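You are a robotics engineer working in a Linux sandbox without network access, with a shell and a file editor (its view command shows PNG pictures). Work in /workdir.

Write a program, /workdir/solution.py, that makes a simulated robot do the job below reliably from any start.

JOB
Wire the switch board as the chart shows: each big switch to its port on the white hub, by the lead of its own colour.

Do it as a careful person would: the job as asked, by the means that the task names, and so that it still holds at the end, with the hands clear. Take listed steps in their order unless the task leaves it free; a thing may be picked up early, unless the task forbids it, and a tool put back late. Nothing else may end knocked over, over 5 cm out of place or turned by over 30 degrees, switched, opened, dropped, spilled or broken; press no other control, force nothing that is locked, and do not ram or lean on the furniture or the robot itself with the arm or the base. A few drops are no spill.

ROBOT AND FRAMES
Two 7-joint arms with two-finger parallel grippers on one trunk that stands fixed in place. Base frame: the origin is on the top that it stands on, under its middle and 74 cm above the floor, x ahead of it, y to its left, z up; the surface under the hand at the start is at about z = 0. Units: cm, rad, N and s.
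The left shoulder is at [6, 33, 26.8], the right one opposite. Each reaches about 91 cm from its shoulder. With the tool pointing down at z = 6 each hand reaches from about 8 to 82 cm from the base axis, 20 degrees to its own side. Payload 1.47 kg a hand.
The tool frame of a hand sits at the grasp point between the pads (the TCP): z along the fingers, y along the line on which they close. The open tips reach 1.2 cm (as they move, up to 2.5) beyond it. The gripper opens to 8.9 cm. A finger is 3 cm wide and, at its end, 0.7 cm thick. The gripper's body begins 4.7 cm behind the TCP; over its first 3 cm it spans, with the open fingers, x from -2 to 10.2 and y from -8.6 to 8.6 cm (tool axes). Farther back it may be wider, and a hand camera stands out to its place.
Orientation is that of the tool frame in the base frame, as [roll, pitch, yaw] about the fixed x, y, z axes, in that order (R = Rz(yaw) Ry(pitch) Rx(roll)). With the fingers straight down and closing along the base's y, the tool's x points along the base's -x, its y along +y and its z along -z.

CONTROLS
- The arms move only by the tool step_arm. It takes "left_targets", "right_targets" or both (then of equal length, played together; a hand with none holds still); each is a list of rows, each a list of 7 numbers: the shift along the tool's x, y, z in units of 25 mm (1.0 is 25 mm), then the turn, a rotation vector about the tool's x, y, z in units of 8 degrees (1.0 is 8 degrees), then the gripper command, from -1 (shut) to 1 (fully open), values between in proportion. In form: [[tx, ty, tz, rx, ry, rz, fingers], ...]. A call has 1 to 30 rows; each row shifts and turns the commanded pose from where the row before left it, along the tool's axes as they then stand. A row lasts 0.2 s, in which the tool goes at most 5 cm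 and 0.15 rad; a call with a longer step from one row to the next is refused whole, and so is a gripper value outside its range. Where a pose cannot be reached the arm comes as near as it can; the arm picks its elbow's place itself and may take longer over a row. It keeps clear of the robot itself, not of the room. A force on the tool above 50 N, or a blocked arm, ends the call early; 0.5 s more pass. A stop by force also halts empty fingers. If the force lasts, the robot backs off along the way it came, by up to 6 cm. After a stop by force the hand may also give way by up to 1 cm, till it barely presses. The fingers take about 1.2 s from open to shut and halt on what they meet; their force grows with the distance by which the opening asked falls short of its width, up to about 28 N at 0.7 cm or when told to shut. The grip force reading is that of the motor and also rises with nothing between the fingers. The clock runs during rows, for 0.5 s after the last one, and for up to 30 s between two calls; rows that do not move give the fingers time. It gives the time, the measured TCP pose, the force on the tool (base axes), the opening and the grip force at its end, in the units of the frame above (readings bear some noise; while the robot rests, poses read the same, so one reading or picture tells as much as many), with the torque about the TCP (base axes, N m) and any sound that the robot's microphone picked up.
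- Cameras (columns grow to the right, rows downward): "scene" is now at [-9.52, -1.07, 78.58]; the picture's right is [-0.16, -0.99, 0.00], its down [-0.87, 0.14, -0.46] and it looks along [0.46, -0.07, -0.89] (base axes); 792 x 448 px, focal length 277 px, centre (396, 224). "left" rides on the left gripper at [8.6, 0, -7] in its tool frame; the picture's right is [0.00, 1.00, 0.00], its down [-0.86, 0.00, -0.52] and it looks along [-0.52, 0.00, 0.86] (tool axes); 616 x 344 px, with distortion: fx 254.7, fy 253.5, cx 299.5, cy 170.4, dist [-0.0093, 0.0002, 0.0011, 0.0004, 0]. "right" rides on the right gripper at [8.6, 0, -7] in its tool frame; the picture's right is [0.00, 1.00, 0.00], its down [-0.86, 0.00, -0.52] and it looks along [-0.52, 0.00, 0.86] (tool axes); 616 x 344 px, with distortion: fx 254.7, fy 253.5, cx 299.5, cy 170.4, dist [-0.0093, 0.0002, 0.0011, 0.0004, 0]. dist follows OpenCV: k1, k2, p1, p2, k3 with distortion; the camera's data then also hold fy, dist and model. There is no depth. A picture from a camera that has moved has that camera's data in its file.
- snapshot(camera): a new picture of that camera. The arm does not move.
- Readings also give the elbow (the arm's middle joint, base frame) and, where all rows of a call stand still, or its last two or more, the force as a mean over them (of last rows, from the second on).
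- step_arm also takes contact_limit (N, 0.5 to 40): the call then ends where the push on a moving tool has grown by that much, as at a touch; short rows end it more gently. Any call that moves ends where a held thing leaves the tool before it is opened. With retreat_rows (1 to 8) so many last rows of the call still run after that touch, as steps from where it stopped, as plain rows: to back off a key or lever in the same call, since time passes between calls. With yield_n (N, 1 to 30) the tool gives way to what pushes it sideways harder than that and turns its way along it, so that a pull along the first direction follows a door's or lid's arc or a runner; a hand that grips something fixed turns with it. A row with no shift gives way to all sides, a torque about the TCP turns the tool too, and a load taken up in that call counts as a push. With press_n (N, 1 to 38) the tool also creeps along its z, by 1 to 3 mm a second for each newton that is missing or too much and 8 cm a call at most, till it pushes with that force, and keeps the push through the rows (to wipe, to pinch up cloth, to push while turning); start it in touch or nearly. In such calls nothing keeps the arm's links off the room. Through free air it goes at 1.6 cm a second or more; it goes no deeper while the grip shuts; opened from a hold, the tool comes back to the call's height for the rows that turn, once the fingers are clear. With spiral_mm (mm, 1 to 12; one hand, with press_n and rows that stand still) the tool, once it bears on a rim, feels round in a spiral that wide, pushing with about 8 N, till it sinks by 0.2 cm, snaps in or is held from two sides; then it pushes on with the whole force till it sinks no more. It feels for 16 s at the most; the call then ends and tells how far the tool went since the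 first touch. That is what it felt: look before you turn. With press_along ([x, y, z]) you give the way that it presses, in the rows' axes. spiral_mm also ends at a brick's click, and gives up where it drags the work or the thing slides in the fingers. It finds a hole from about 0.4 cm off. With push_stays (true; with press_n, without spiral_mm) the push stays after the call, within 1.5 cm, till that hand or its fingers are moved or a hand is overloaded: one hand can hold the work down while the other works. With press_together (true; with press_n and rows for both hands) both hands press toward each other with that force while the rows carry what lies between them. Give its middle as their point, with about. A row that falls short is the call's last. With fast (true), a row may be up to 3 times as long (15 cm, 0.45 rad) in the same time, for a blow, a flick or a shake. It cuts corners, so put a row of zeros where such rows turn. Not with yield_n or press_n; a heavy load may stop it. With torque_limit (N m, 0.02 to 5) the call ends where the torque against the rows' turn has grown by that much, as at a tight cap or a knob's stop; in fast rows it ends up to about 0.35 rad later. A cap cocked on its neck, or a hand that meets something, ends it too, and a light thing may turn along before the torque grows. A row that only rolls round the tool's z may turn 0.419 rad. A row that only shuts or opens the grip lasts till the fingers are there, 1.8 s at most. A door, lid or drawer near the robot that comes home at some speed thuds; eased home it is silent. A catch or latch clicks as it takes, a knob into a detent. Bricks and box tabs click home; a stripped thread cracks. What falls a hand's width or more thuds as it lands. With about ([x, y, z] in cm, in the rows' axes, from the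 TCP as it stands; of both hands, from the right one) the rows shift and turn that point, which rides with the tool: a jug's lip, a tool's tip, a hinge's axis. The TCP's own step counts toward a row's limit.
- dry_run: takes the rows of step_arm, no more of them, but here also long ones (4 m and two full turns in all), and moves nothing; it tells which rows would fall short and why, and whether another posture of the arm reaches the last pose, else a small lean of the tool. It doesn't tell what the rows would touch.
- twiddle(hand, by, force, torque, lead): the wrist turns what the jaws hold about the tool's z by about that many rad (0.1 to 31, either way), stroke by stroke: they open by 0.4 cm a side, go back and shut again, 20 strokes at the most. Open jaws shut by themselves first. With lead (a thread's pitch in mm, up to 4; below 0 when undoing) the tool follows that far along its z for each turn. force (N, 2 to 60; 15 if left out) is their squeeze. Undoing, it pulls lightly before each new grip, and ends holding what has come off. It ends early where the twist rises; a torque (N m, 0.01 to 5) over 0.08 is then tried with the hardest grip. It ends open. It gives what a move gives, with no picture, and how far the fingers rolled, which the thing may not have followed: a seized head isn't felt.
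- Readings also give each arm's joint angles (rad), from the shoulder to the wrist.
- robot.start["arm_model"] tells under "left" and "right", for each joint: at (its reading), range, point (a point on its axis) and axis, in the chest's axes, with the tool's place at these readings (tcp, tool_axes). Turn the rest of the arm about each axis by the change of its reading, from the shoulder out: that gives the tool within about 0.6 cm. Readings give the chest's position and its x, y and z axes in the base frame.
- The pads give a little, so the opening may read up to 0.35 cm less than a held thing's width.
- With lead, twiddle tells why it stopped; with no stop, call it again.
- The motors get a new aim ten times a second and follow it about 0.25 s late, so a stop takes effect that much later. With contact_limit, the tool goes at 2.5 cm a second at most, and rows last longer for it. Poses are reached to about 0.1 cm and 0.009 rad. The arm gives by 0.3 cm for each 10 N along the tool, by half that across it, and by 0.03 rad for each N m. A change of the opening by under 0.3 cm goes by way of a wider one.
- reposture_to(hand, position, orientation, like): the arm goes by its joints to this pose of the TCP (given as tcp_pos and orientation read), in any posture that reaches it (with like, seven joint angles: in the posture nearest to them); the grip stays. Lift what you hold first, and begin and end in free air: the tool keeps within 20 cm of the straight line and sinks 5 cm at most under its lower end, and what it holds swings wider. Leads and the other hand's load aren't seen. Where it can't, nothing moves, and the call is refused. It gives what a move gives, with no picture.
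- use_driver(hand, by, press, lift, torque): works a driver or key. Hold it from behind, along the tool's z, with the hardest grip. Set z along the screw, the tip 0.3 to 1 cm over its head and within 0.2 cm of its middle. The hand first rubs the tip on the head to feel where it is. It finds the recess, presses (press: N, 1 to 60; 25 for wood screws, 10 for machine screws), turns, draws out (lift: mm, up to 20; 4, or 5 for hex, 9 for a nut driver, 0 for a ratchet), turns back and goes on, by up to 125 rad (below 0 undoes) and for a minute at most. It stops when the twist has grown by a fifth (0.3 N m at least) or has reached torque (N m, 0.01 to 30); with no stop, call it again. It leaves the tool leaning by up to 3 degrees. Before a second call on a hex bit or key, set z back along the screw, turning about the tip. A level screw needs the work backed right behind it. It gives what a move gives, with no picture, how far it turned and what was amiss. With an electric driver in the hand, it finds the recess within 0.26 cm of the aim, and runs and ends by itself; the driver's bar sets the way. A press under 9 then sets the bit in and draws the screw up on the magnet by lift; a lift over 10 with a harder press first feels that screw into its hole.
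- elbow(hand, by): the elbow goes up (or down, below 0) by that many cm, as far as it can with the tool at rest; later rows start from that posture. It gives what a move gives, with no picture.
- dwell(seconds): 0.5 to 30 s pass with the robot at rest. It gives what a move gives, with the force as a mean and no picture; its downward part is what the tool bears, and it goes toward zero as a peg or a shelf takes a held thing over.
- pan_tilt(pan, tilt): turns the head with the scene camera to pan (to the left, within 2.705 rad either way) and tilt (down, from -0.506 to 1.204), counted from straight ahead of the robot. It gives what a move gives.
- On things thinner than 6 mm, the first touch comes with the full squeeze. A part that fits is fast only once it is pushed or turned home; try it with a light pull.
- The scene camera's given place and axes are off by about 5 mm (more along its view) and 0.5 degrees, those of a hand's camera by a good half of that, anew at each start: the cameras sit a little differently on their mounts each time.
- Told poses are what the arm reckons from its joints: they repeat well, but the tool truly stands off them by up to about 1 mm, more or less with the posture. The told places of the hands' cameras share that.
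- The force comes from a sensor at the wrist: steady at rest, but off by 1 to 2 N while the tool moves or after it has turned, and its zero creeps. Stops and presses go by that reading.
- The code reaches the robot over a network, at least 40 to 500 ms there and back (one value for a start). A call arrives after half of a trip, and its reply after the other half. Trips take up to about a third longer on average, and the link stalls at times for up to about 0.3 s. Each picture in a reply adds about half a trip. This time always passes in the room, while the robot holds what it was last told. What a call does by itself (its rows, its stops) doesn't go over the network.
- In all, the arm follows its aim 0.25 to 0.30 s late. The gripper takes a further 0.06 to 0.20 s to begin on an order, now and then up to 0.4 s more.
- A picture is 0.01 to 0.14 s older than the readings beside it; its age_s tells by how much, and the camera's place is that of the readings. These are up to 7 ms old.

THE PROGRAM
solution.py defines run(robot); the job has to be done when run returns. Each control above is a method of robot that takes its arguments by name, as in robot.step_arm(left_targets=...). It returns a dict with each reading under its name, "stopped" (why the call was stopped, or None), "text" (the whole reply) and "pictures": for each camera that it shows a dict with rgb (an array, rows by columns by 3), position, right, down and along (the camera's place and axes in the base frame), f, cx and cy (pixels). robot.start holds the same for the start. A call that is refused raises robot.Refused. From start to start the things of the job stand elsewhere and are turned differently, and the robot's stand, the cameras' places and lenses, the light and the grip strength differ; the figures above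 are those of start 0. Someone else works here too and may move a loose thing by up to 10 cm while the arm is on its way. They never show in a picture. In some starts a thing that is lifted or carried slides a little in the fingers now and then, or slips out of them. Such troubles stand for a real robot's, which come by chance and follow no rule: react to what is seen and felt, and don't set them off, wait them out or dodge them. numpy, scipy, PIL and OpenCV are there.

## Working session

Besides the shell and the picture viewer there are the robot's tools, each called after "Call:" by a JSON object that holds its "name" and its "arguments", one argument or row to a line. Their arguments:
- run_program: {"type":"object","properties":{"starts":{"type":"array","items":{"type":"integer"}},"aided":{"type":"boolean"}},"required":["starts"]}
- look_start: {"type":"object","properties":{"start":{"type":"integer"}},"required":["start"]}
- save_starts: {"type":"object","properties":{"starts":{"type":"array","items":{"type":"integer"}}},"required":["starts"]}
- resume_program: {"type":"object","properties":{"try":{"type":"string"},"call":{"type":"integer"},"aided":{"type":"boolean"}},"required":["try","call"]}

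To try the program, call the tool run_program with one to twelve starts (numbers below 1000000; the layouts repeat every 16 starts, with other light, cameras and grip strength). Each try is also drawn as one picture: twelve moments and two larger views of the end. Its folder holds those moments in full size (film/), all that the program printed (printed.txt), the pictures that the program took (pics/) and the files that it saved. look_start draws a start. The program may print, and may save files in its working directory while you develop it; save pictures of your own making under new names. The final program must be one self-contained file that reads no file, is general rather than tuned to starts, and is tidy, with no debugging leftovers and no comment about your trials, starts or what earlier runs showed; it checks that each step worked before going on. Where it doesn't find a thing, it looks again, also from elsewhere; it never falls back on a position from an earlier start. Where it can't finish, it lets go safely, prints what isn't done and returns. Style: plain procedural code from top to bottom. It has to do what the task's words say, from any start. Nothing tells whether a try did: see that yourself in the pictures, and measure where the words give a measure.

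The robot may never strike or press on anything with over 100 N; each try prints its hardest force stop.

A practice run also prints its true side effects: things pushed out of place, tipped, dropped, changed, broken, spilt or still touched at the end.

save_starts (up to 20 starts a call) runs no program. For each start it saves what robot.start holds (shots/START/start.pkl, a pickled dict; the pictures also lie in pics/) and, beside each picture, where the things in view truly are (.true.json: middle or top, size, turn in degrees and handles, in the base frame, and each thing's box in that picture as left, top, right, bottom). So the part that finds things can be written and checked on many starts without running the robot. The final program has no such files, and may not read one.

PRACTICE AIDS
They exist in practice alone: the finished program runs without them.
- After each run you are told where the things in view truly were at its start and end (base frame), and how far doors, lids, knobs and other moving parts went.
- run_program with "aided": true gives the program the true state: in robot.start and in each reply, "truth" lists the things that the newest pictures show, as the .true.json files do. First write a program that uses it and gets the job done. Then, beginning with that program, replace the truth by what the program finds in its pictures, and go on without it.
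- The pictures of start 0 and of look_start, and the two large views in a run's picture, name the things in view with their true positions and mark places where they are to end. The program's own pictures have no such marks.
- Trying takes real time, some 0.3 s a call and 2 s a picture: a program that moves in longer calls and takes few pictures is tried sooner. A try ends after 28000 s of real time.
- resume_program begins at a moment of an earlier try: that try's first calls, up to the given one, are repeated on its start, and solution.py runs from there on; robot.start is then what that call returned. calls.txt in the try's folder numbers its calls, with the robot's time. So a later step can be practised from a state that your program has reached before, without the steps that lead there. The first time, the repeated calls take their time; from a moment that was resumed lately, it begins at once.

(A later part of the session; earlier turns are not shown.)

View /workdir/v/sc0.png

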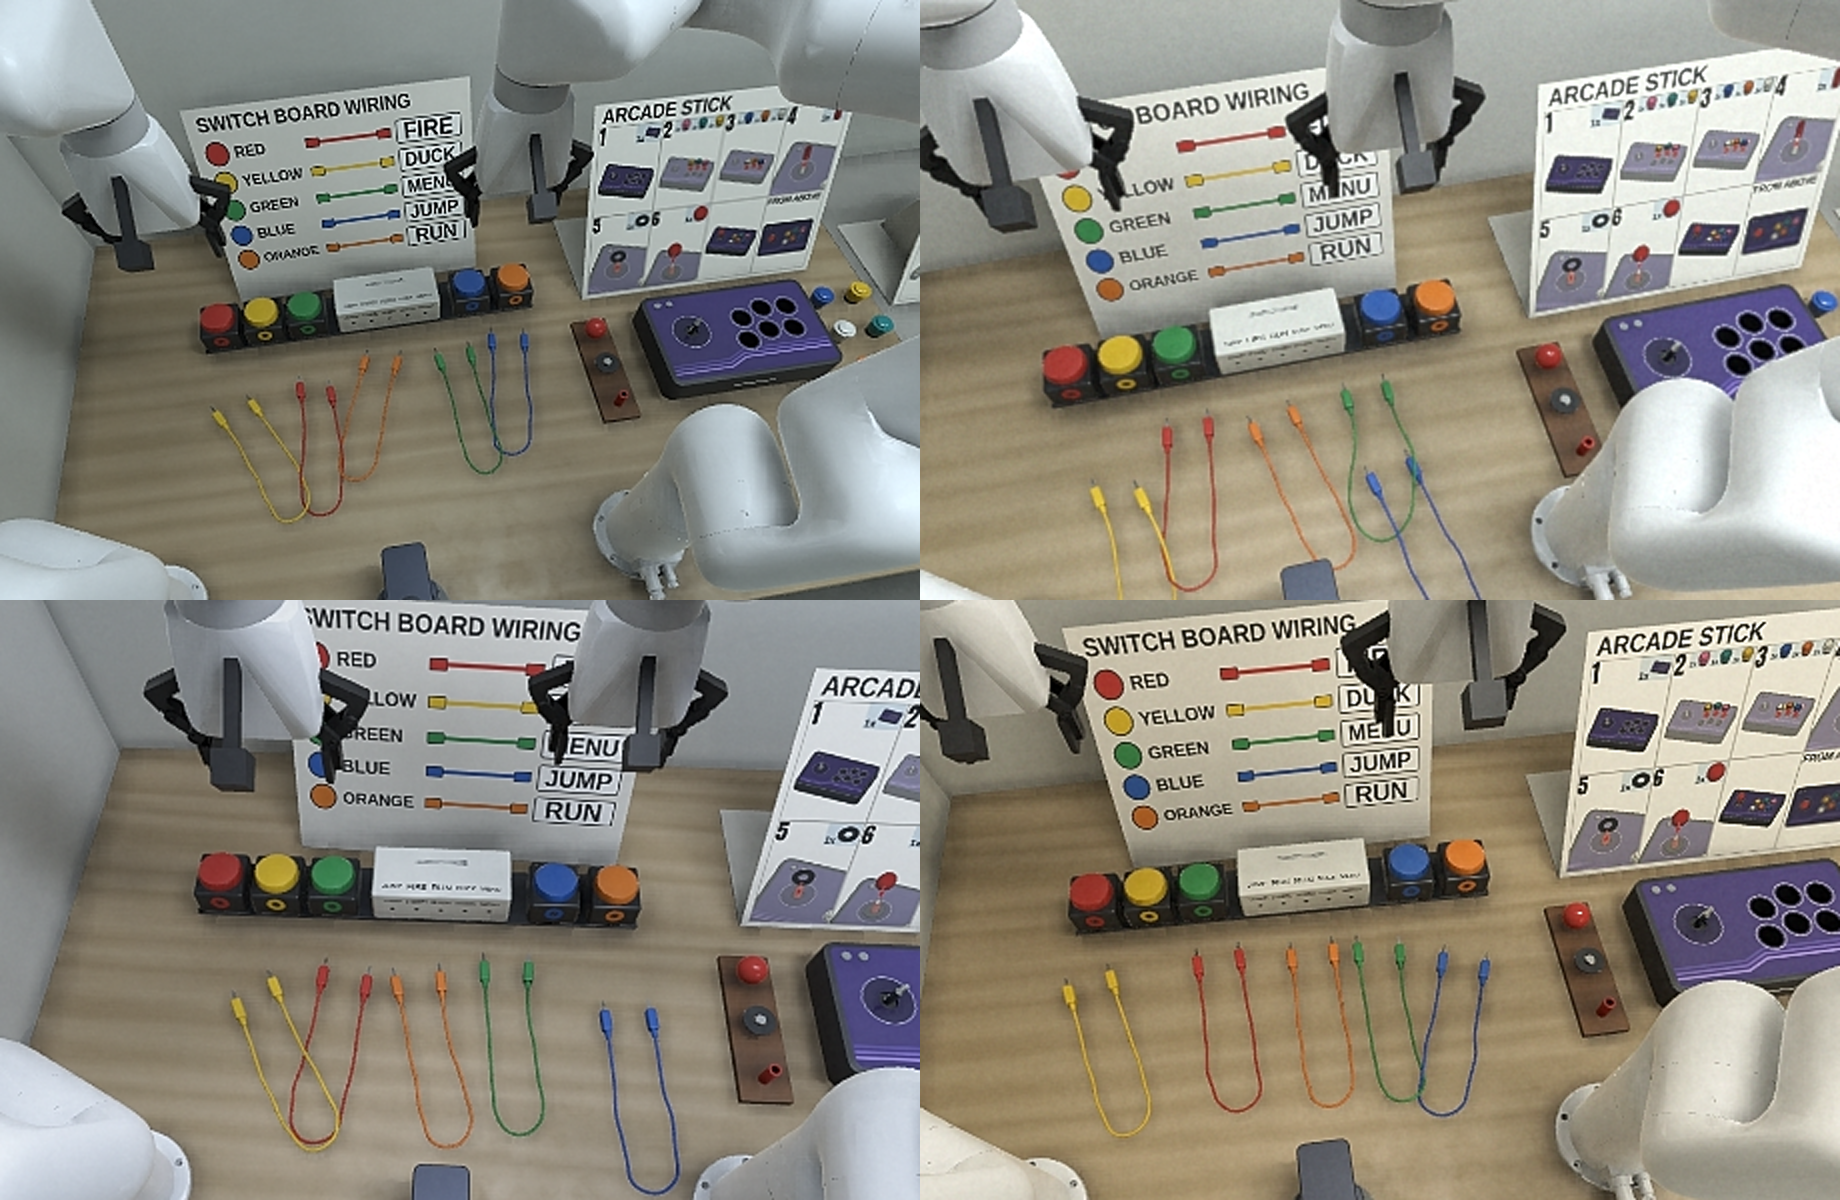

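View /workdir/v/sc1.png

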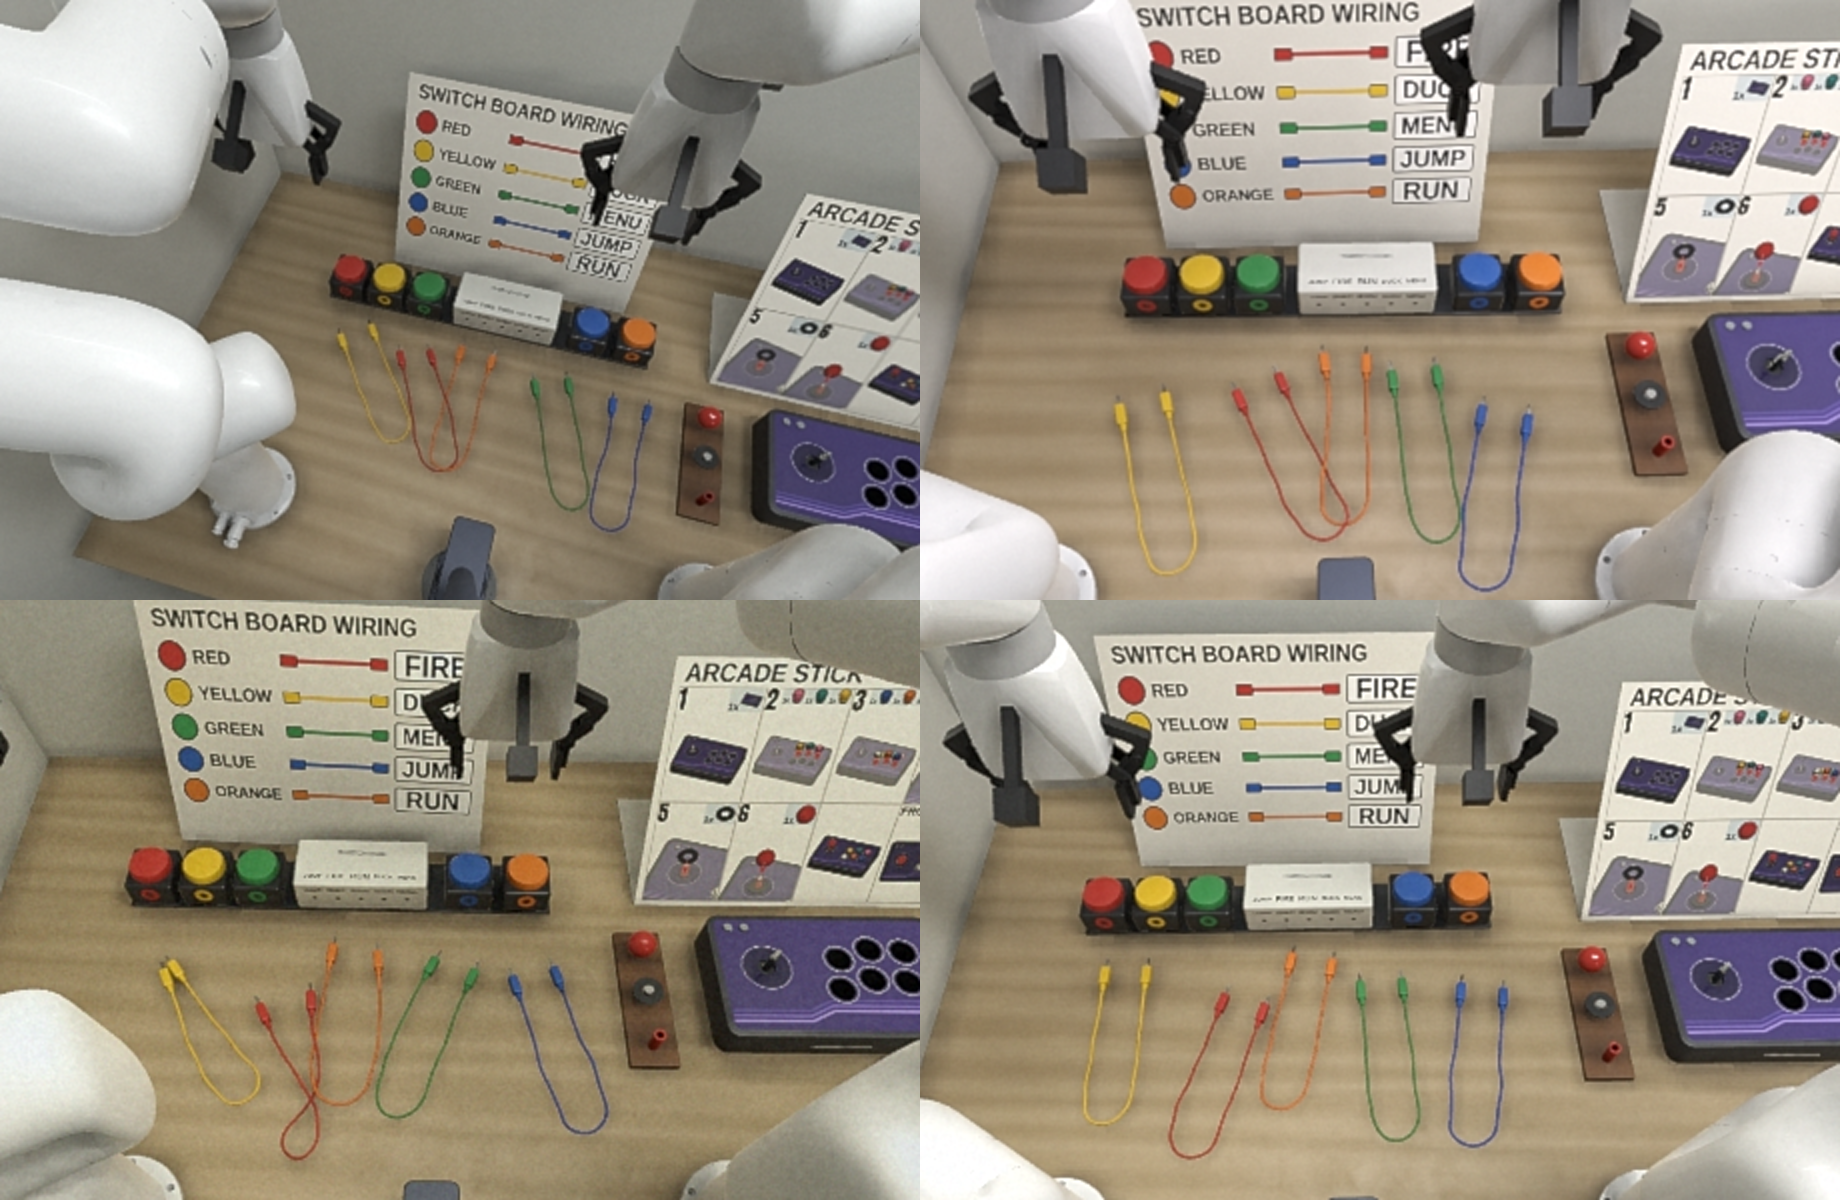

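View /workdir/v/sc2.png

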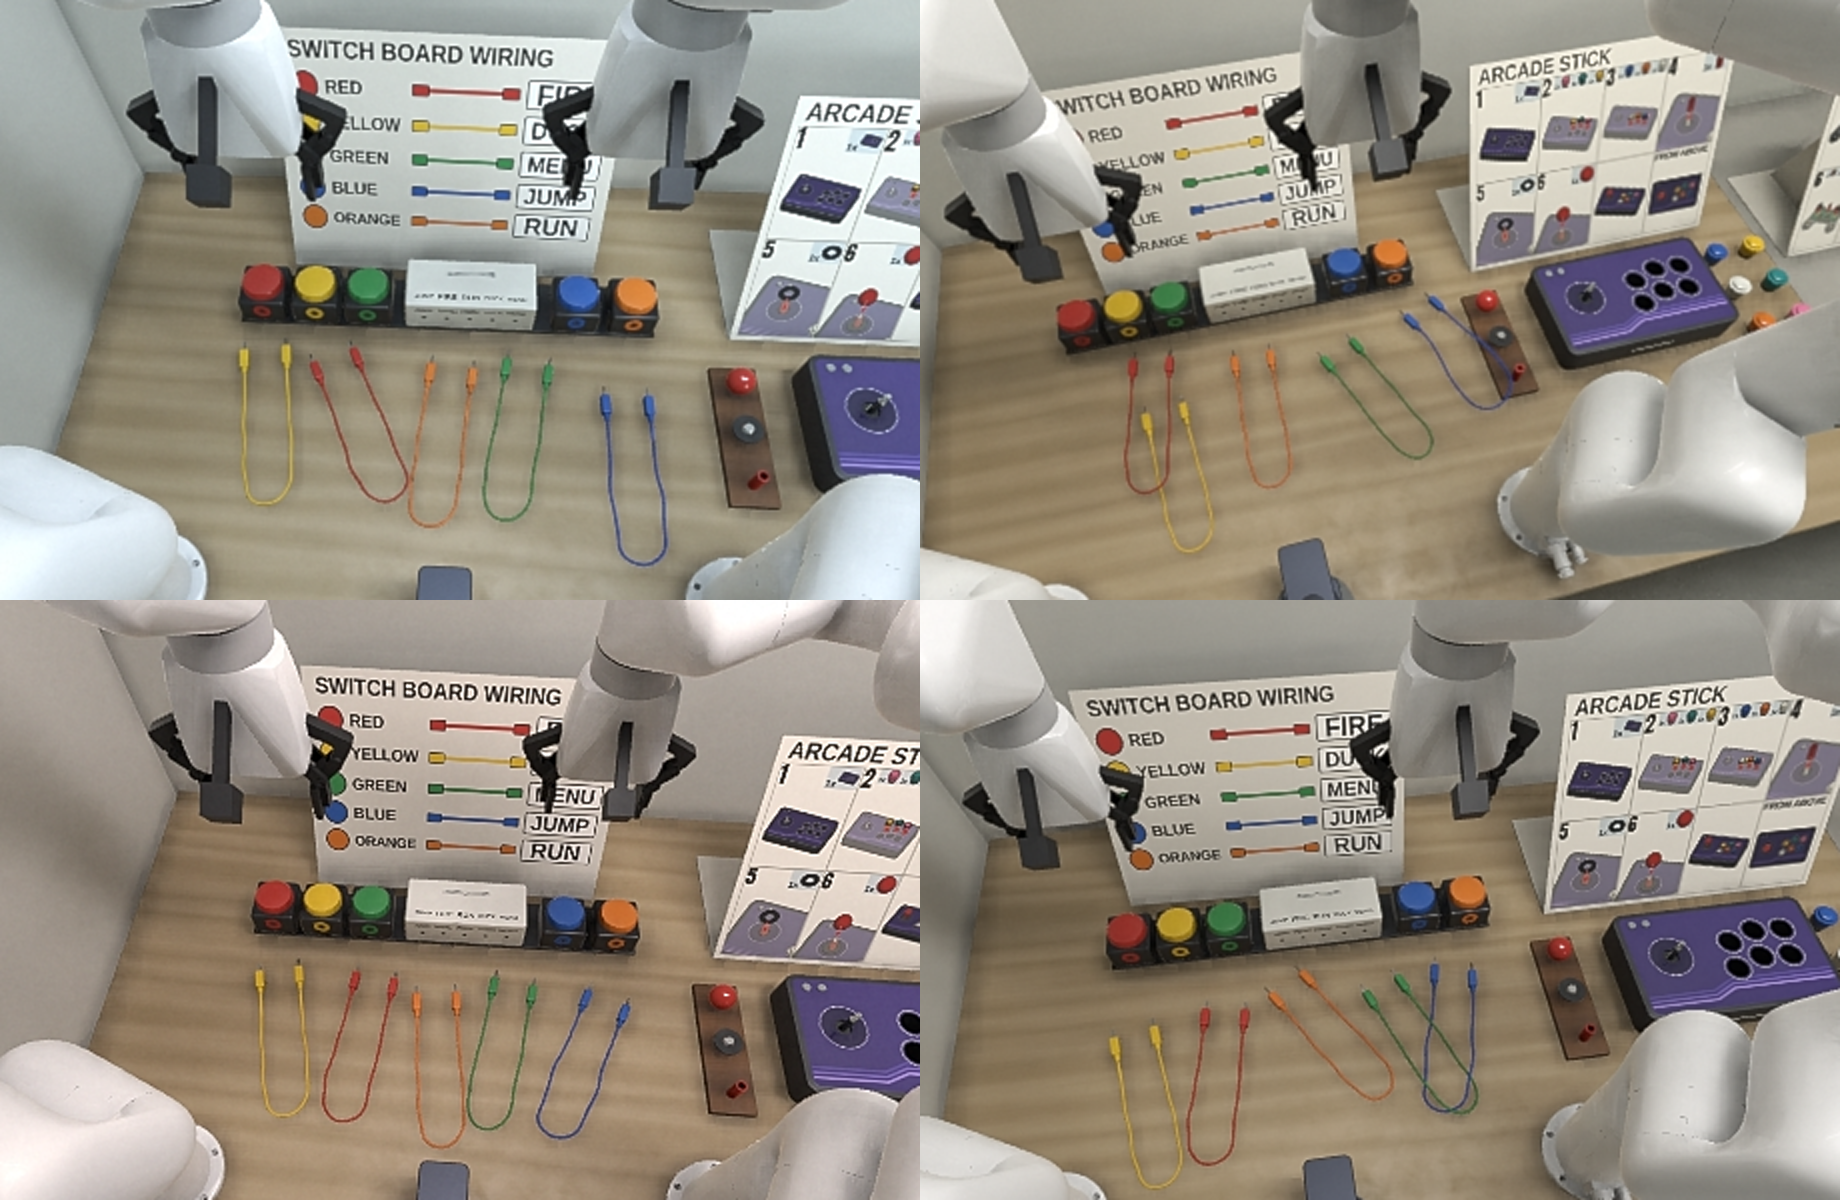

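View /workdir/v/sc3.png

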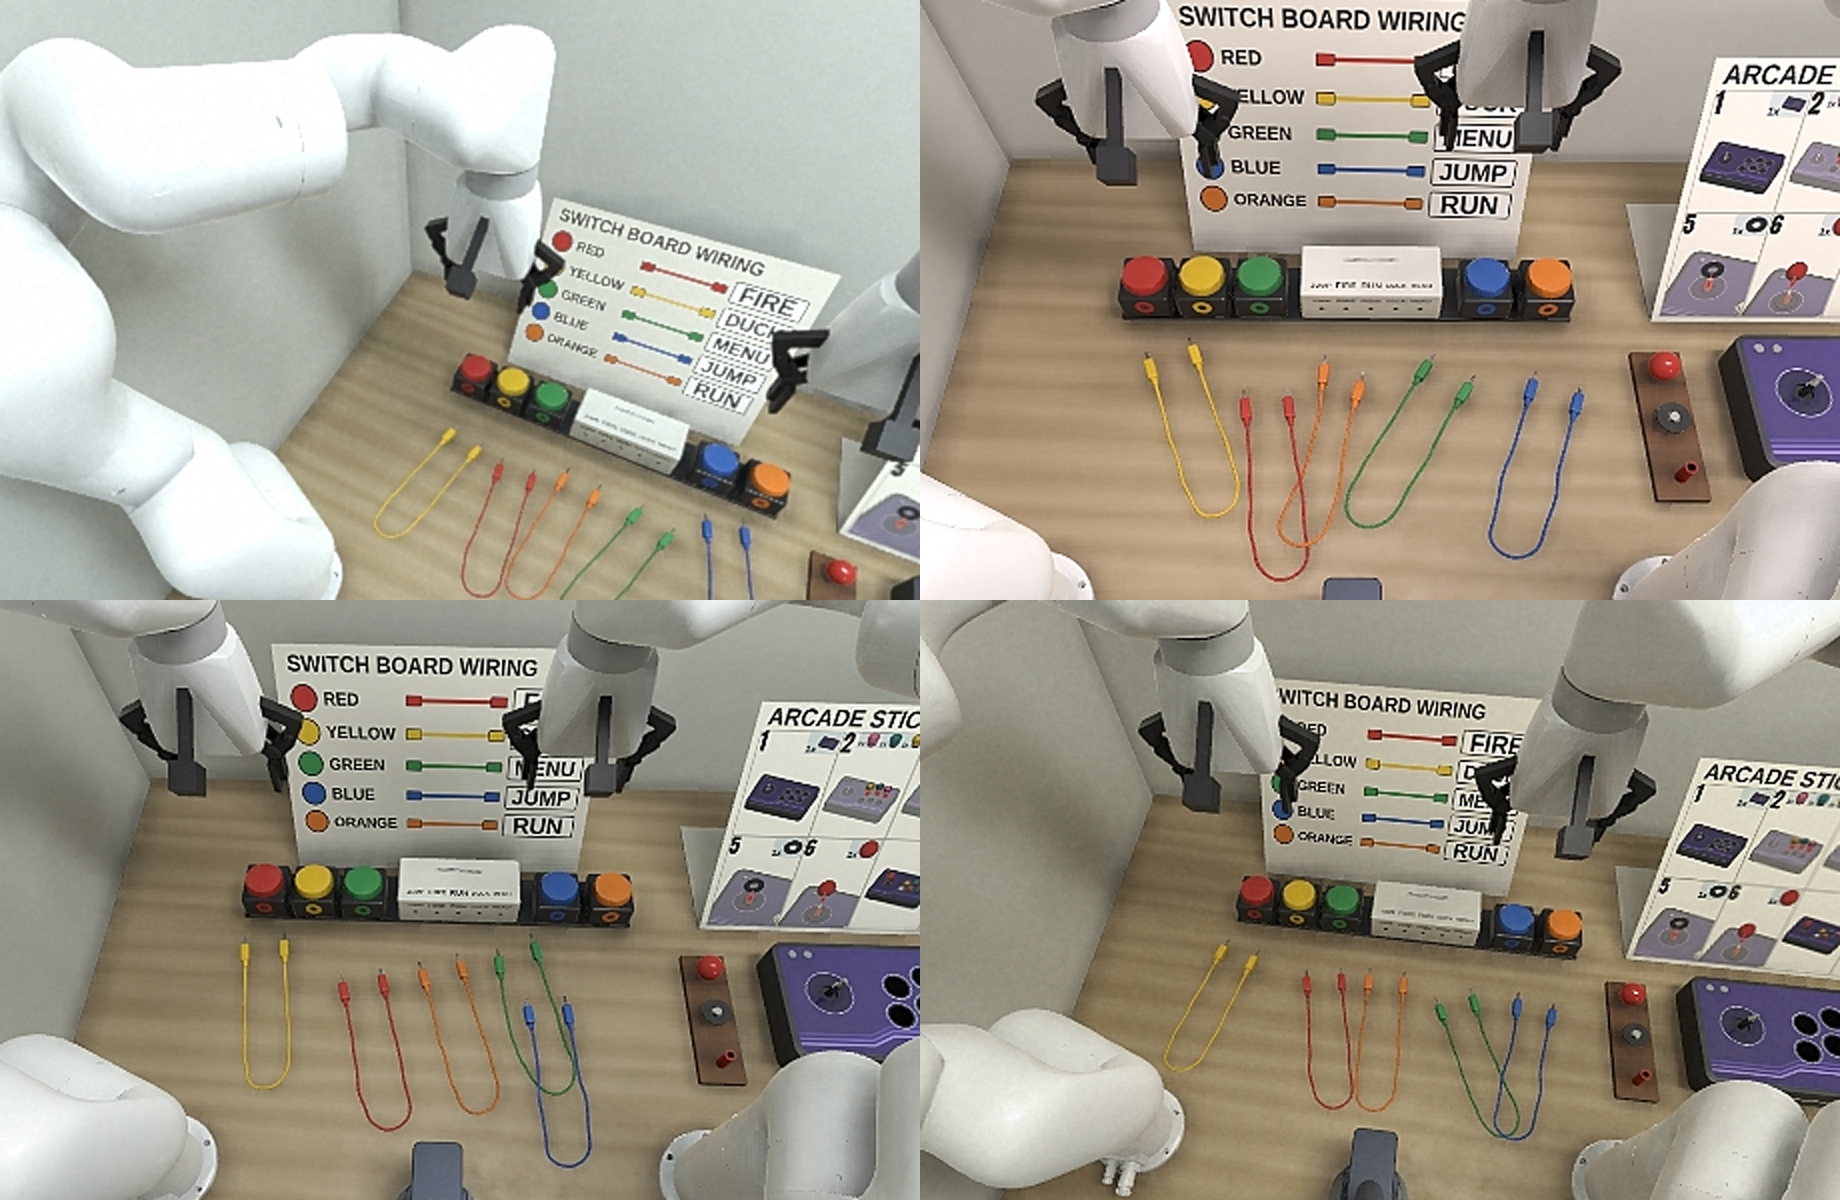

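```bash
cd /workdir; python3 -c "
import pickle,json,numpy as np
from scipy.spatial.transform import Rotation as Ro
import cv2,scipy,PIL
print(cv2.__version__,scipy.__version__,np.__version__,PIL.__version__)
np.set_printoptions(precision=3,suppress=True,linewidth=200)
for i in range(16):
    d=pickle.load(open(f'shots/{i}/start.pkl','rb'))
    t=json.load(open(f'shots/{i}/pics/000_scene.true.json'))
    print(i,' '.join(f\"{x['name'][0]}({x['centre'][0]:.0f},{x['centre'][1]:.0f},{x['centre'][2]},{x['yaw']-90:.0f})\" for x in t['things'] if 'lead' not in x['name']))
    s='  '
    for h in ['left','right']:
        p=d['pictures'][h];R=Ro.from_euler('xyz',d[h+'_orientation']).as_matrix()
        s+=f\"{R.T@(p['position']-d[h+'_tcp_pos'])} {R.T@p['along']} f{p['f']} {p['rgb'].shape[:2]} k{p.get('dist',[0])[0]} \"
    print(s,d['pictures']['scene']['f'],d['pictures']['scene']['position'])
"
```

```text
4.12.0 1.16.1 2.3.5 12.3.0
0 y(34,26,0.6,31) y(35,20,0.6,29) r(37,13,0.6,3) r(36,8,0.6,5) o(40,2,0.6,-20) o(40,-3,0.6,-22) g(39,-10,0.6,7) g(39,-16,0.6,1) b(41,-20,0.6,-8) b(40,-25,0.6,-11) b(40,-36,2.7,0)
  [ 8.424 -0.006 -7.033] [-0.516 -0.001  0.857] f254.7 (344, 616) k-0.0093 [ 8.61  -0.059 -7.03 ] [-0.515  0.     0.857] f254.7 (344, 616) k-0.0093  277.4 [-9.52 -1.07 78.58]
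1 y(24,24,0.6,16) y(22,18,0.6,19) r(30,14,0.6,-4) r(30,9,0.6,-3) o(28,3,0.6,13) o(29,-2,0.6,13) g(30,-9,0.6,2) g(30,-15,0.6,2) b(18,-10,0.6,12) b(19,-15,0.6,11) w(54,1,14.0,-180)
  [ 8.74  -0.103 -7.05 ] [-0.517 -0.001  0.856] f254.7 (344, 616) k-0.0093 [ 8.68   0.046 -7.03 ] [-0.517 -0.001  0.856] f254.7 (344, 616) k-0.0093  332.7 [-9.7  -1.34 78.47]
2 y(28,25,0.6,26) y(31,21,0.6,27) r(33,15,0.6,-4) r(32,10,0.6,-5) o(32,6,0.6,15) o(32,1,0.6,7) g(34,-4,0.6,4) g(34,-10,0.6,-2) b(28,-19,0.6,5) b(29,-24,0.6,5) w(59,-1,14.0,-182)
  [ 8.524  0.132 -7.003] [-0.519 -0.     0.854] f254.7 (344, 616) k-0.0093 [ 8.6   -0.032 -7.06 ] [-0.519 -0.001  0.855] f254.7 (344, 616) k-0.0093  363.6 [-9.65  0.2  78.39]
3 y(33,30,0.6,15) y(34,24,0.6,15) r(35,13,0.6,4) r(36,8,0.6,4) o(35,1,0.6,1) o(35,-4,0.6,1) g(34,-8,0.6,-2) g(33,-13,0.6,-6) b(31,-18,0.6,-18) b(30,-23,0.6,-20) w(59,1,14.0,-180)
  [ 8.716  0.157 -7.017] [-0.518 -0.001  0.855] f254.7 (344, 616) k-0.0093 [ 8.6    0.021 -7.   ] [-0.519  0.001  0.855] f254.7 (344, 616) k-0.0093  336.7 [-9.85 -0.9  78.28]
4 y(34,29,0.6,37) y(37,24,0.6,37) r(33,18,0.6,27) r(35,13,0.6,32) o(37,9,0.6,-1) o(37,3,0.6,-4) g(34,-4,0.6,20) g(36,-10,0.6,20) b(34,-17,0.6,3) b(34,-23,0.6,-6) w(60,4,14.0,-181)
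  [ 8.484  0.074 -7.023] [-0.518  0.001  0.856] f254.7 (344, 616) k-0.0093 [ 8.59  -0.069 -7.03 ] [-0.516  0.     0.856] f254.7 (344, 616) k-0.0093  269.5 [-9.97  1.61 78.3 ]
5 y(28,27,0.6,15) y(29,21,0.6,15) r(30,12,0.6,23) r(32,8,0.6,23) o(34,2,0.6,7) o(34,-3,0.6,-2) g(32,-6,0.6,4) g(32,-12,0.6,4) b(27,-17,0.6,-15) b(25,-22,0.6,-14) s(45,-0,3.1,-181)
  [ 8.75   0.047 -7.01 ] [-0.516  0.001  0.857] f254.7 (344, 616) k-0.0093 [ 8.61   0.047 -7.   ] [-0.516  0.001  0.856] f254.7 (344, 616) k-0.0093  358.0 [-9.69 -0.16 78.35]
6 y(35,34,0.6,27) y(37,33,0.6,39) r(30,21,0.6,-154) r(32,15,0.6,-178) o(39,13,0.6,-6) o(38,7,0.6,5) g(38,0,0.6,-27) g(36,-5,0.6,-23) b(35,-10,0.6,15) b(36,-16,0.6,15) s(50,12,3.1,-181)
  [ 8.78   0.059 -7.02 ] [-0.518  0.001  0.856] f254.7 (344, 616) k-0.0093 [ 8.62   0.041 -7.01 ] [-0.517  0.     0.856] f254.7 (344, 616) k-0.0093  351.6 [-9.46  0.02 78.56]
7 y(40,33,0.6,0) y(40,27,0.6,0) r(35,17,0.6,-16) r(34,11,0.6,-16) o(41,8,0.6,-10) o(40,3,0.6,-10) g(37,-1,0.6,4) g(37,-7,0.6,4) b(36,-14,0.6,-9) b(36,-20,0.6,-9) s(50,8,3.1,-180)
  [ 8.584  0.146 -7.023] [-0.517  0.001  0.856] f254.7 (344, 616) k-0.0093 [ 8.59  -0.022 -7.04 ] [-0.517 -0.     0.856] f254.7 (344, 616) k-0.0093  345.0 [-9.34 -0.09 78.67]
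8 y(36,28,0.6,10) y(37,22,0.6,10) r(35,18,0.6,25) r(37,13,0.6,25) o(35,3,0.6,-6) o(35,-3,0.6,-6) g(37,-7,0.6,-9) g(36,-12,0.6,-9) b(32,-20,0.6,1) b(32,-25,0.6,1) s(46,1,3.1,-180)
  [ 8.73  0.06 -7.03] [-0.517 -0.002  0.856] f254.7 (344, 616) k-0.0093 [ 8.616  0.023 -6.997] [-0.517 -0.002  0.856] f254.7 (344, 616) k-0.0093  340.5 [-9.51  0.32 78.52]
9 y(33,18,0.6,5) y(33,13,0.6,5) r(42,19,0.6,-9) r(42,14,0.6,-9) o(39,4,0.6,-2) o(39,-2,0.6,-2) g(36,-10,0.6,22) g(38,-15,0.6,22) b(40,-24,0.6,26) b(43,-29,0.6,26) s(51,1,3.1,-180)
  [ 8.75   0.121 -7.02 ] [-0.518  0.001  0.855] f254.7 (344, 616) k-0.0093 [ 8.6    0.029 -7.05 ] [-0.518 -0.     0.855] f254.7 (344, 616) k-0.0093  297.0 [-9.82 -1.57 78.41]
10 y(34,28,0.6,13) y(35,22,0.6,13) r(35,14,0.6,-6) r(34,9,0.6,-6) o(32,5,0.6,6) o(32,-0,0.6,6) g(35,-5,0.6,-9) g(34,-11,0.6,-9) b(34,-18,0.6,-21) b(32,-24,0.6,-21) w(59,1,14.0,-180)
  [ 8.72  -0.113 -7.04 ] [-0.517 -0.001  0.856] f254.7 (344, 616) k-0.0093 [ 8.68   0.012 -7.04 ] [-0.517  0.     0.856] f254.7 (344, 616) k-0.0093  315.9 [-9.5   0.43 78.54]
11 y(29,27,0.6,10) y(30,22,0.6,10) r(32,15,0.6,-9) r(31,9,0.6,-9) o(33,5,0.6,33) o(36,0,0.6,33) g(32,-8,0.6,22) g(33,-13,0.6,23) b(34,-18,0.6,-13) b(33,-24,0.6,-11) w(59,4,14.0,-182)
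  [ 8.616 -0.182 -7.037] [-0.516 -0.001  0.857] f254.7 (344, 616) k-0.0093 [ 8.66  -0.009 -7.04 ] [-0.517 -0.001  0.856] f254.7 (344, 616) k-0.0093  313.7 [-9.58 -0.88 78.51]
12 y(38,24,0.6,-13) y(37,18,0.6,-13) r(35,13,0.6,4) r(36,8,0.6,4) o(38,4,0.6,-8) o(37,-2,0.6,-8) g(37,-9,0.6,-21) g(35,-14,0.6,-21) b(40,-19,0.6,14) b(41,-24,0.6,14) s(50,-0,3.1,-181)
  [ 8.734  0.067 -7.023] [-0.518 -0.002  0.855] f254.7 (344, 616) k-0.0093 [ 8.594 -0.007 -7.003] [-0.519 -0.002  0.855] f254.7 (344, 616) k-0.0093  271.0 [-9.21  3.27 79.62]
13 y(35,25,0.6,21) y(37,19,0.6,21) r(30,13,0.6,8) r(30,8,0.6,9) o(34,4,0.6,-4) o(32,-0,0.6,-14) g(35,-8,0.6,-31) g(32,-13,0.6,-32) b(33,-21,0.6,-19) b(31,-26,0.6,-19) w(60,-0,14.0,-182)
  [ 8.49  -0.124 -7.02 ] [-0.516 -0.001  0.856] f254.7 (344, 616) k-0.0093 [ 8.64  -0.051 -7.04 ] [-0.516  0.     0.857] f254.7 (344, 616) k-0.0093  371.7 [-9.55  0.02 78.47]
14 y(36,28,0.6,9) y(37,23,0.6,9) r(30,14,0.6,14) r(32,8,0.6,14) o(33,3,0.6,16) o(34,-3,0.6,16) g(35,-8,0.6,5) g(38,-13,0.6,13) b(28,-12,0.6,9) b(28,-17,0.6,7) w(59,1,14.0,-180)
  [ 8.5   -0.014 -7.03 ] [-0.519 -0.     0.855] f254.7 (344, 616) k-0.0093 [ 8.65  -0.071 -7.01 ] [-0.519  0.001  0.855] f254.7 (344, 616) k-0.0093  322.0 [-9.6   0.11 78.43]
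15 y(36,28,0.6,-14) y(34,23,0.6,-14) r(32,13,0.6,12) r(33,8,0.6,12) o(33,4,0.6,1) o(33,-2,0.6,1) g(29,-8,0.6,22) g(32,-13,0.6,17) b(32,-20,0.6,-5) b(30,-25,0.6,-12) s(46,-1,3.1,-181)
  [ 8.676 -0.209 -7.017] [-0.517  0.001  0.856] f254.7 (344, 616) k-0.0093 [ 8.68   0.015 -7.06 ] [-0.516  0.001  0.856] f254.7 (344, 616) k-0.0093  280.3 [-9.69  0.81 78.4 ]
```

```bash
cd /workdir; mkdir -p dev; cat > dev/head.py <<'EOF'
import numpy as np, cv2, pickle
from scipy.spatial.transform import Rotation as Rot
np.set_printoptions(precision=3,suppress=True,linewidth=200)
S={}
def keep(r):
    S['r']=r
    return r
def pose(h):
    r=S['r']
    return np.array(r[h+'_tcp_pos'],float), Rot.from_euler('xyz',r[h+'_orientation']).as_matrix()
def ori(yaw=0,lean=0):
    return Rot.from_euler('z',yaw).as_matrix()@Rot.from_euler('y',-lean).as_matrix()@np.diag([-1.,1,-1])
def rows_to(p,R,p1,R1,g,step=4.0,turn=0.14):
    rv=Rot.from_matrix(R.T@R1).as_rotvec()
    n=int(max(1,np.ceil(np.linalg.norm(p1-p)/step),np.ceil(np.linalg.norm(rv)/turn)))
    out=[]
    for i in range(n):
        Ri=R@Rot.from_rotvec(rv*i/n).as_matrix()
        out.append([float(x) for x in list(Ri.T@(p1-p)/n/2.5)+list(rv/n/np.radians(8))+[g]])
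    return out
def move(robot,h,p1,R1=None,g=1,step=4.0,**kw):
    p,R=pose(h)
    if R1 is None: R1=R
    rows=rows_to(p,R,np.array(p1,float),R1,g,step)
    for i in range(0,len(rows),30):
        r=keep(robot.step_arm(**{h+'_targets':rows[i:i+30]},**kw))
        if r['stopped']: break
    print('move',h,np.array(p1),'->',r[h+'_tcp_pos'],r[h+'_orientation'],'F',r[h+'_wrist_force'],'gap',r[h+'_finger_gap'],r[h+'_grip_force'],'t',r['t'],r['stopped'],list(r['pictures']))
    return r
PICS=[]
def snap(robot,c):
    r=robot.snapshot(camera=c)
    print('snap',len(PICS),c,[k for k in r])
    PICS.append(dict(r['pictures'][c],cam=c,truth=r.get('truth'),reading={k:v for k,v in S['r'].items() if k not in('pictures','truth','arm_model')}))
    pickle.dump(PICS,open('mypics.pkl','wb'))
    return r
EOF
cat dev/head.py > solution.py; cat >> solution.py <<'EOF'
def run(robot):
    keep(robot.start)
    print(robot.start.get('truth'))
    r=move(robot,'right',[30,-35,30],ori(),1)
    print(r['text']); print(r.keys())
    move(robot,'left',[30,35,30],ori(),1)
    r=snap(robot,'scene'); print(r['text']); print(r.get('truth'))
    move(robot,'left',[36,0,22],ori(0,0.5),1)
    r=snap(robot,'left'); print(r.get('truth'))
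    move(robot,'left',[44,0,14],ori(0,0.35),1)
    r=snap(robot,'left'); print(r.get('truth'))
    move(robot,'left',[43,0,8],ori(0,0.5),1)
    r=snap(robot,'left'); print(r.get('truth'))
    move(robot,'left',[43,16,8],ori(0,0.5),1)
    r=snap(robot,'left')
    move(robot,'left',[38,12.8,12],ori(0.05,0),1)
    r=snap(robot,'left')
    move(robot,'left',[40,12.8,5],ori(0.05,0),1)
    r=snap(robot,'left')
    move(robot,'left',[36.5,12.8,5],ori(0.05,0),1)
    for g in [0.5,0,-0.3,-0.5,-0.7,-1]:
        move(robot,'left',[36.5,12.8,5],ori(0.05,0),g)
        r=keep(robot.step_arm(left_targets=[[0,0,0,0,0,0,g]]))
        print(g,r['left_finger_gap'],r['t'])
        if g in(-0.3,-1): snap(robot,'left')
    r=move(robot,'left',[40,18,5],ori(0.05,0),-1)
    r=move(robot,'left',[40,18,1.5],ori(0.05,0),-1,step=0.2,contact_limit=3)
    print(r['text'])
    for g in [-0.7,-0.3,0.2]:
        r=move(robot,'left',[40,18,4],ori(0.05,0),g)
        r=keep(robot.step_arm(left_targets=[[0,0,0,0,0,0,g]]))
        r=move(robot,'left',[40,18,1.],ori(0.05,0),g,step=0.2,contact_limit=3)
    r=move(robot,'left',[36,8,14],ori(0.0,0),-0.7)
    move(robot,'right',[36,-12,14],ori(1.57,0.9),1)
    snap(robot,'right')
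    r=move(robot,'left',[36,8,14],ori(-1.57,0),-0.7)
    snap(robot,'right')
EOF
```

```text
(no output)
```

Call:
{"name": "run_program", "arguments": {
  "starts": [0],
  "aided": true
}}

```text
start 0: the program ran to its end; ended at 70 s after 46 calls; force stops 0; side effects: none; picture: runs/002_start0/film.png
truly, at the start (base frame, cm): yellow lead middle [24.0, 17.6, 0.3]; yellow plug middle [34.1, 25.5, 0.6], turned 121.0 degrees; yellow plug middle [35.3, 20.1, 0.6], turned 119.0 degrees; red lead middle [24.5, 10.5, 0.4]; red plug middle [37.2, 12.8, 0.6], turned 93.0 degrees; red plug middle [35.6, 8.0, 0.6], turned 95.0 degrees; orange lead middle [28.7, 3.3, 0.3]; orange plug middle [40.5, 2.1, 0.6], turned 70.0 degrees; orange plug middle [39.5, -3.2, 0.6], turned 68.0 degrees; green lead middle [27.2, -13.6, 0.4]; green plug middle [38.8, -10.2, 0.6], turned 97.0 degrees; green plug middle [39.4, -15.5, 0.6], turned 91.0 degrees; blue lead middle [29.2, -20.0, 0.3]; blue plug middle [41.4, -19.5, 0.6], turned 82.0 degrees; blue plug middle [40.5, -24.9, 0.6], turned 79.0 degrees; ball top middle [39.6, -36.5, 2.7], turned 90.0 degrees
truly, at the end (base frame, cm): yellow lead middle [24.0, 17.6, 0.3]; yellow plug middle [34.1, 25.5, 0.6], turned 121.0 degrees; yellow plug middle [35.3, 20.1, 0.6], turned 119.0 degrees; red lead middle [24.5, 10.5, 0.4]; red plug middle [37.2, 12.8, 0.6], turned 93.0 degrees; red plug middle [35.6, 8.0, 0.6], turned 95.0 degrees; orange lead middle [28.7, 3.3, 0.3]; orange plug middle [40.5, 2.1, 0.6], turned 70.0 degrees; orange plug middle [39.5, -3.2, 0.6], turned 68.0 degrees; green lead middle [27.2, -13.6, 0.4]; green plug middle [38.8, -10.2, 0.6], turned 97.0 degrees; green plug middle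 [39.4, -15.5, 0.6], turned 91.0 degrees; blue lead middle [29.2, -20.0, 0.3]; blue plug middle [41.4, -19.5, 0.6], turned 82.0 degrees; blue plug middle [40.5, -24.9, 0.6], turned 79.0 degrees; switch board middle [50.8, -0.1, 3.1], turned -89.0 degrees
 [14.12, 29.8, 55.28]
right_tcp_pos: [30.03, -35.0, 30.01]
right_orientation: [-3.142, -0.002, -3.14]
right_wrist_force: [-0.2, -0.2, -0.2]
right_moment: [0.03, -0.03, 0.0]
right_finger_gap: 8.88
right_grip_force: 0.0
right_joint angles: [1.002, -1.147, -0.6, 2.457, -0.546, 1.728, -2.512]
right_elbow: [-4.89, -55.6, 42.81]
left joints allow a turn about the tool's z of: [0.349, -6.283]
chest position: [0.02, 0.01, 26.79]
chest axes: [[1.0, 0.0, 0.0], [0.0, 1.0, 0.0], [0.0, 0.0, 1.0]]
head pan, tilt: [-0.162, 1.087]
hardest press of base, trunk or arm so far: 61 N
stops so far: 1
stopped in row 16 (left hand): the force on the tool changed by as much as was asked; the commanded pose now lies on the row's line, as far along as the tool got
move left [40 18  4] -> [39.92, 18.02, 3.99] [-3.138, 0.0, -3.087] F [0.2, 0.0, -0.2] gap 1.4 0.1 t 45.3 None []
move left [40. 18.  1.] -> [39.99, 17.99, 2.48] [-3.14, 0.0, -3.087] F [0.0, 0.4, 0.7] gap 1.4 0.5 t 49.3 stopped in row 10 (left hand): the force on the tool changed by as much as was asked; the commanded pose now lies on the row's line, as far along as the tool got []
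move left [40 18  4] -> [40.02, 17.98, 3.95] [3.136, 0.003, -3.096] F [-0.1, 0.1, 0.1] gap 3.08 0.1 t 50.4 None []
move left [40. 18.  1.] -> [40.05, 17.96, 2.45] [-3.14, 0.0, -3.096] F [0.1, 0.0, 0.2] gap 3.08 0.0 t 54.5 stopped in row 10 (left hand): the force on the tool changed by as much as was asked; the commanded pose now lies on the row's line, as far along as the tool got []
move left [40 18  4] -> [39.97, 18.09, 4.0] [-3.14, 0.0, -3.087] F [0.2, 0.0, -0.1] gap 5.28 0.0 t 56.2 None []
move left [40. 18.  1.] -> [39.97, 17.98, 2.22] [-3.14, 0.0, -3.087] F [-0.5, -0.1, 1.0] gap 5.33 0.1 t 60.5 stopped in row 11 (left hand): the force on the tool changed by as much as was asked; the commanded pose now lies on the row's line, as far along as the tool got []
move left [36  8 14] -> [35.94, 7.96, 13.92] [3.135, 0.004, 3.14] F [-0.2, -0.1, 0.0] gap 1.27 0.0 t 62.3 None []
move right [ 36 -12  14] -> [34.19, -18.96, 19.09] [2.946, 0.62, -2.175] F [2.1, -2.7, -1.2] gap 8.88 0.1 t 65.3 None []
snap 9 right ['stopped', 'text', 'taken', 'truth', 'pictures']
move left [36  8 14] -> [36.07, 8.12, 13.93] [3.134, 0.002, 2.183] F [0.3, 0.2, 0.2] gap 1.27 0.1 t 68.9 stopped in row 9 (left hand): the arm was blocked (forearm on something outside); the commanded pose is now the measured one []
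snap 10 right ['stopped', 'text', 'taken', 'truth', 'pictures']
```

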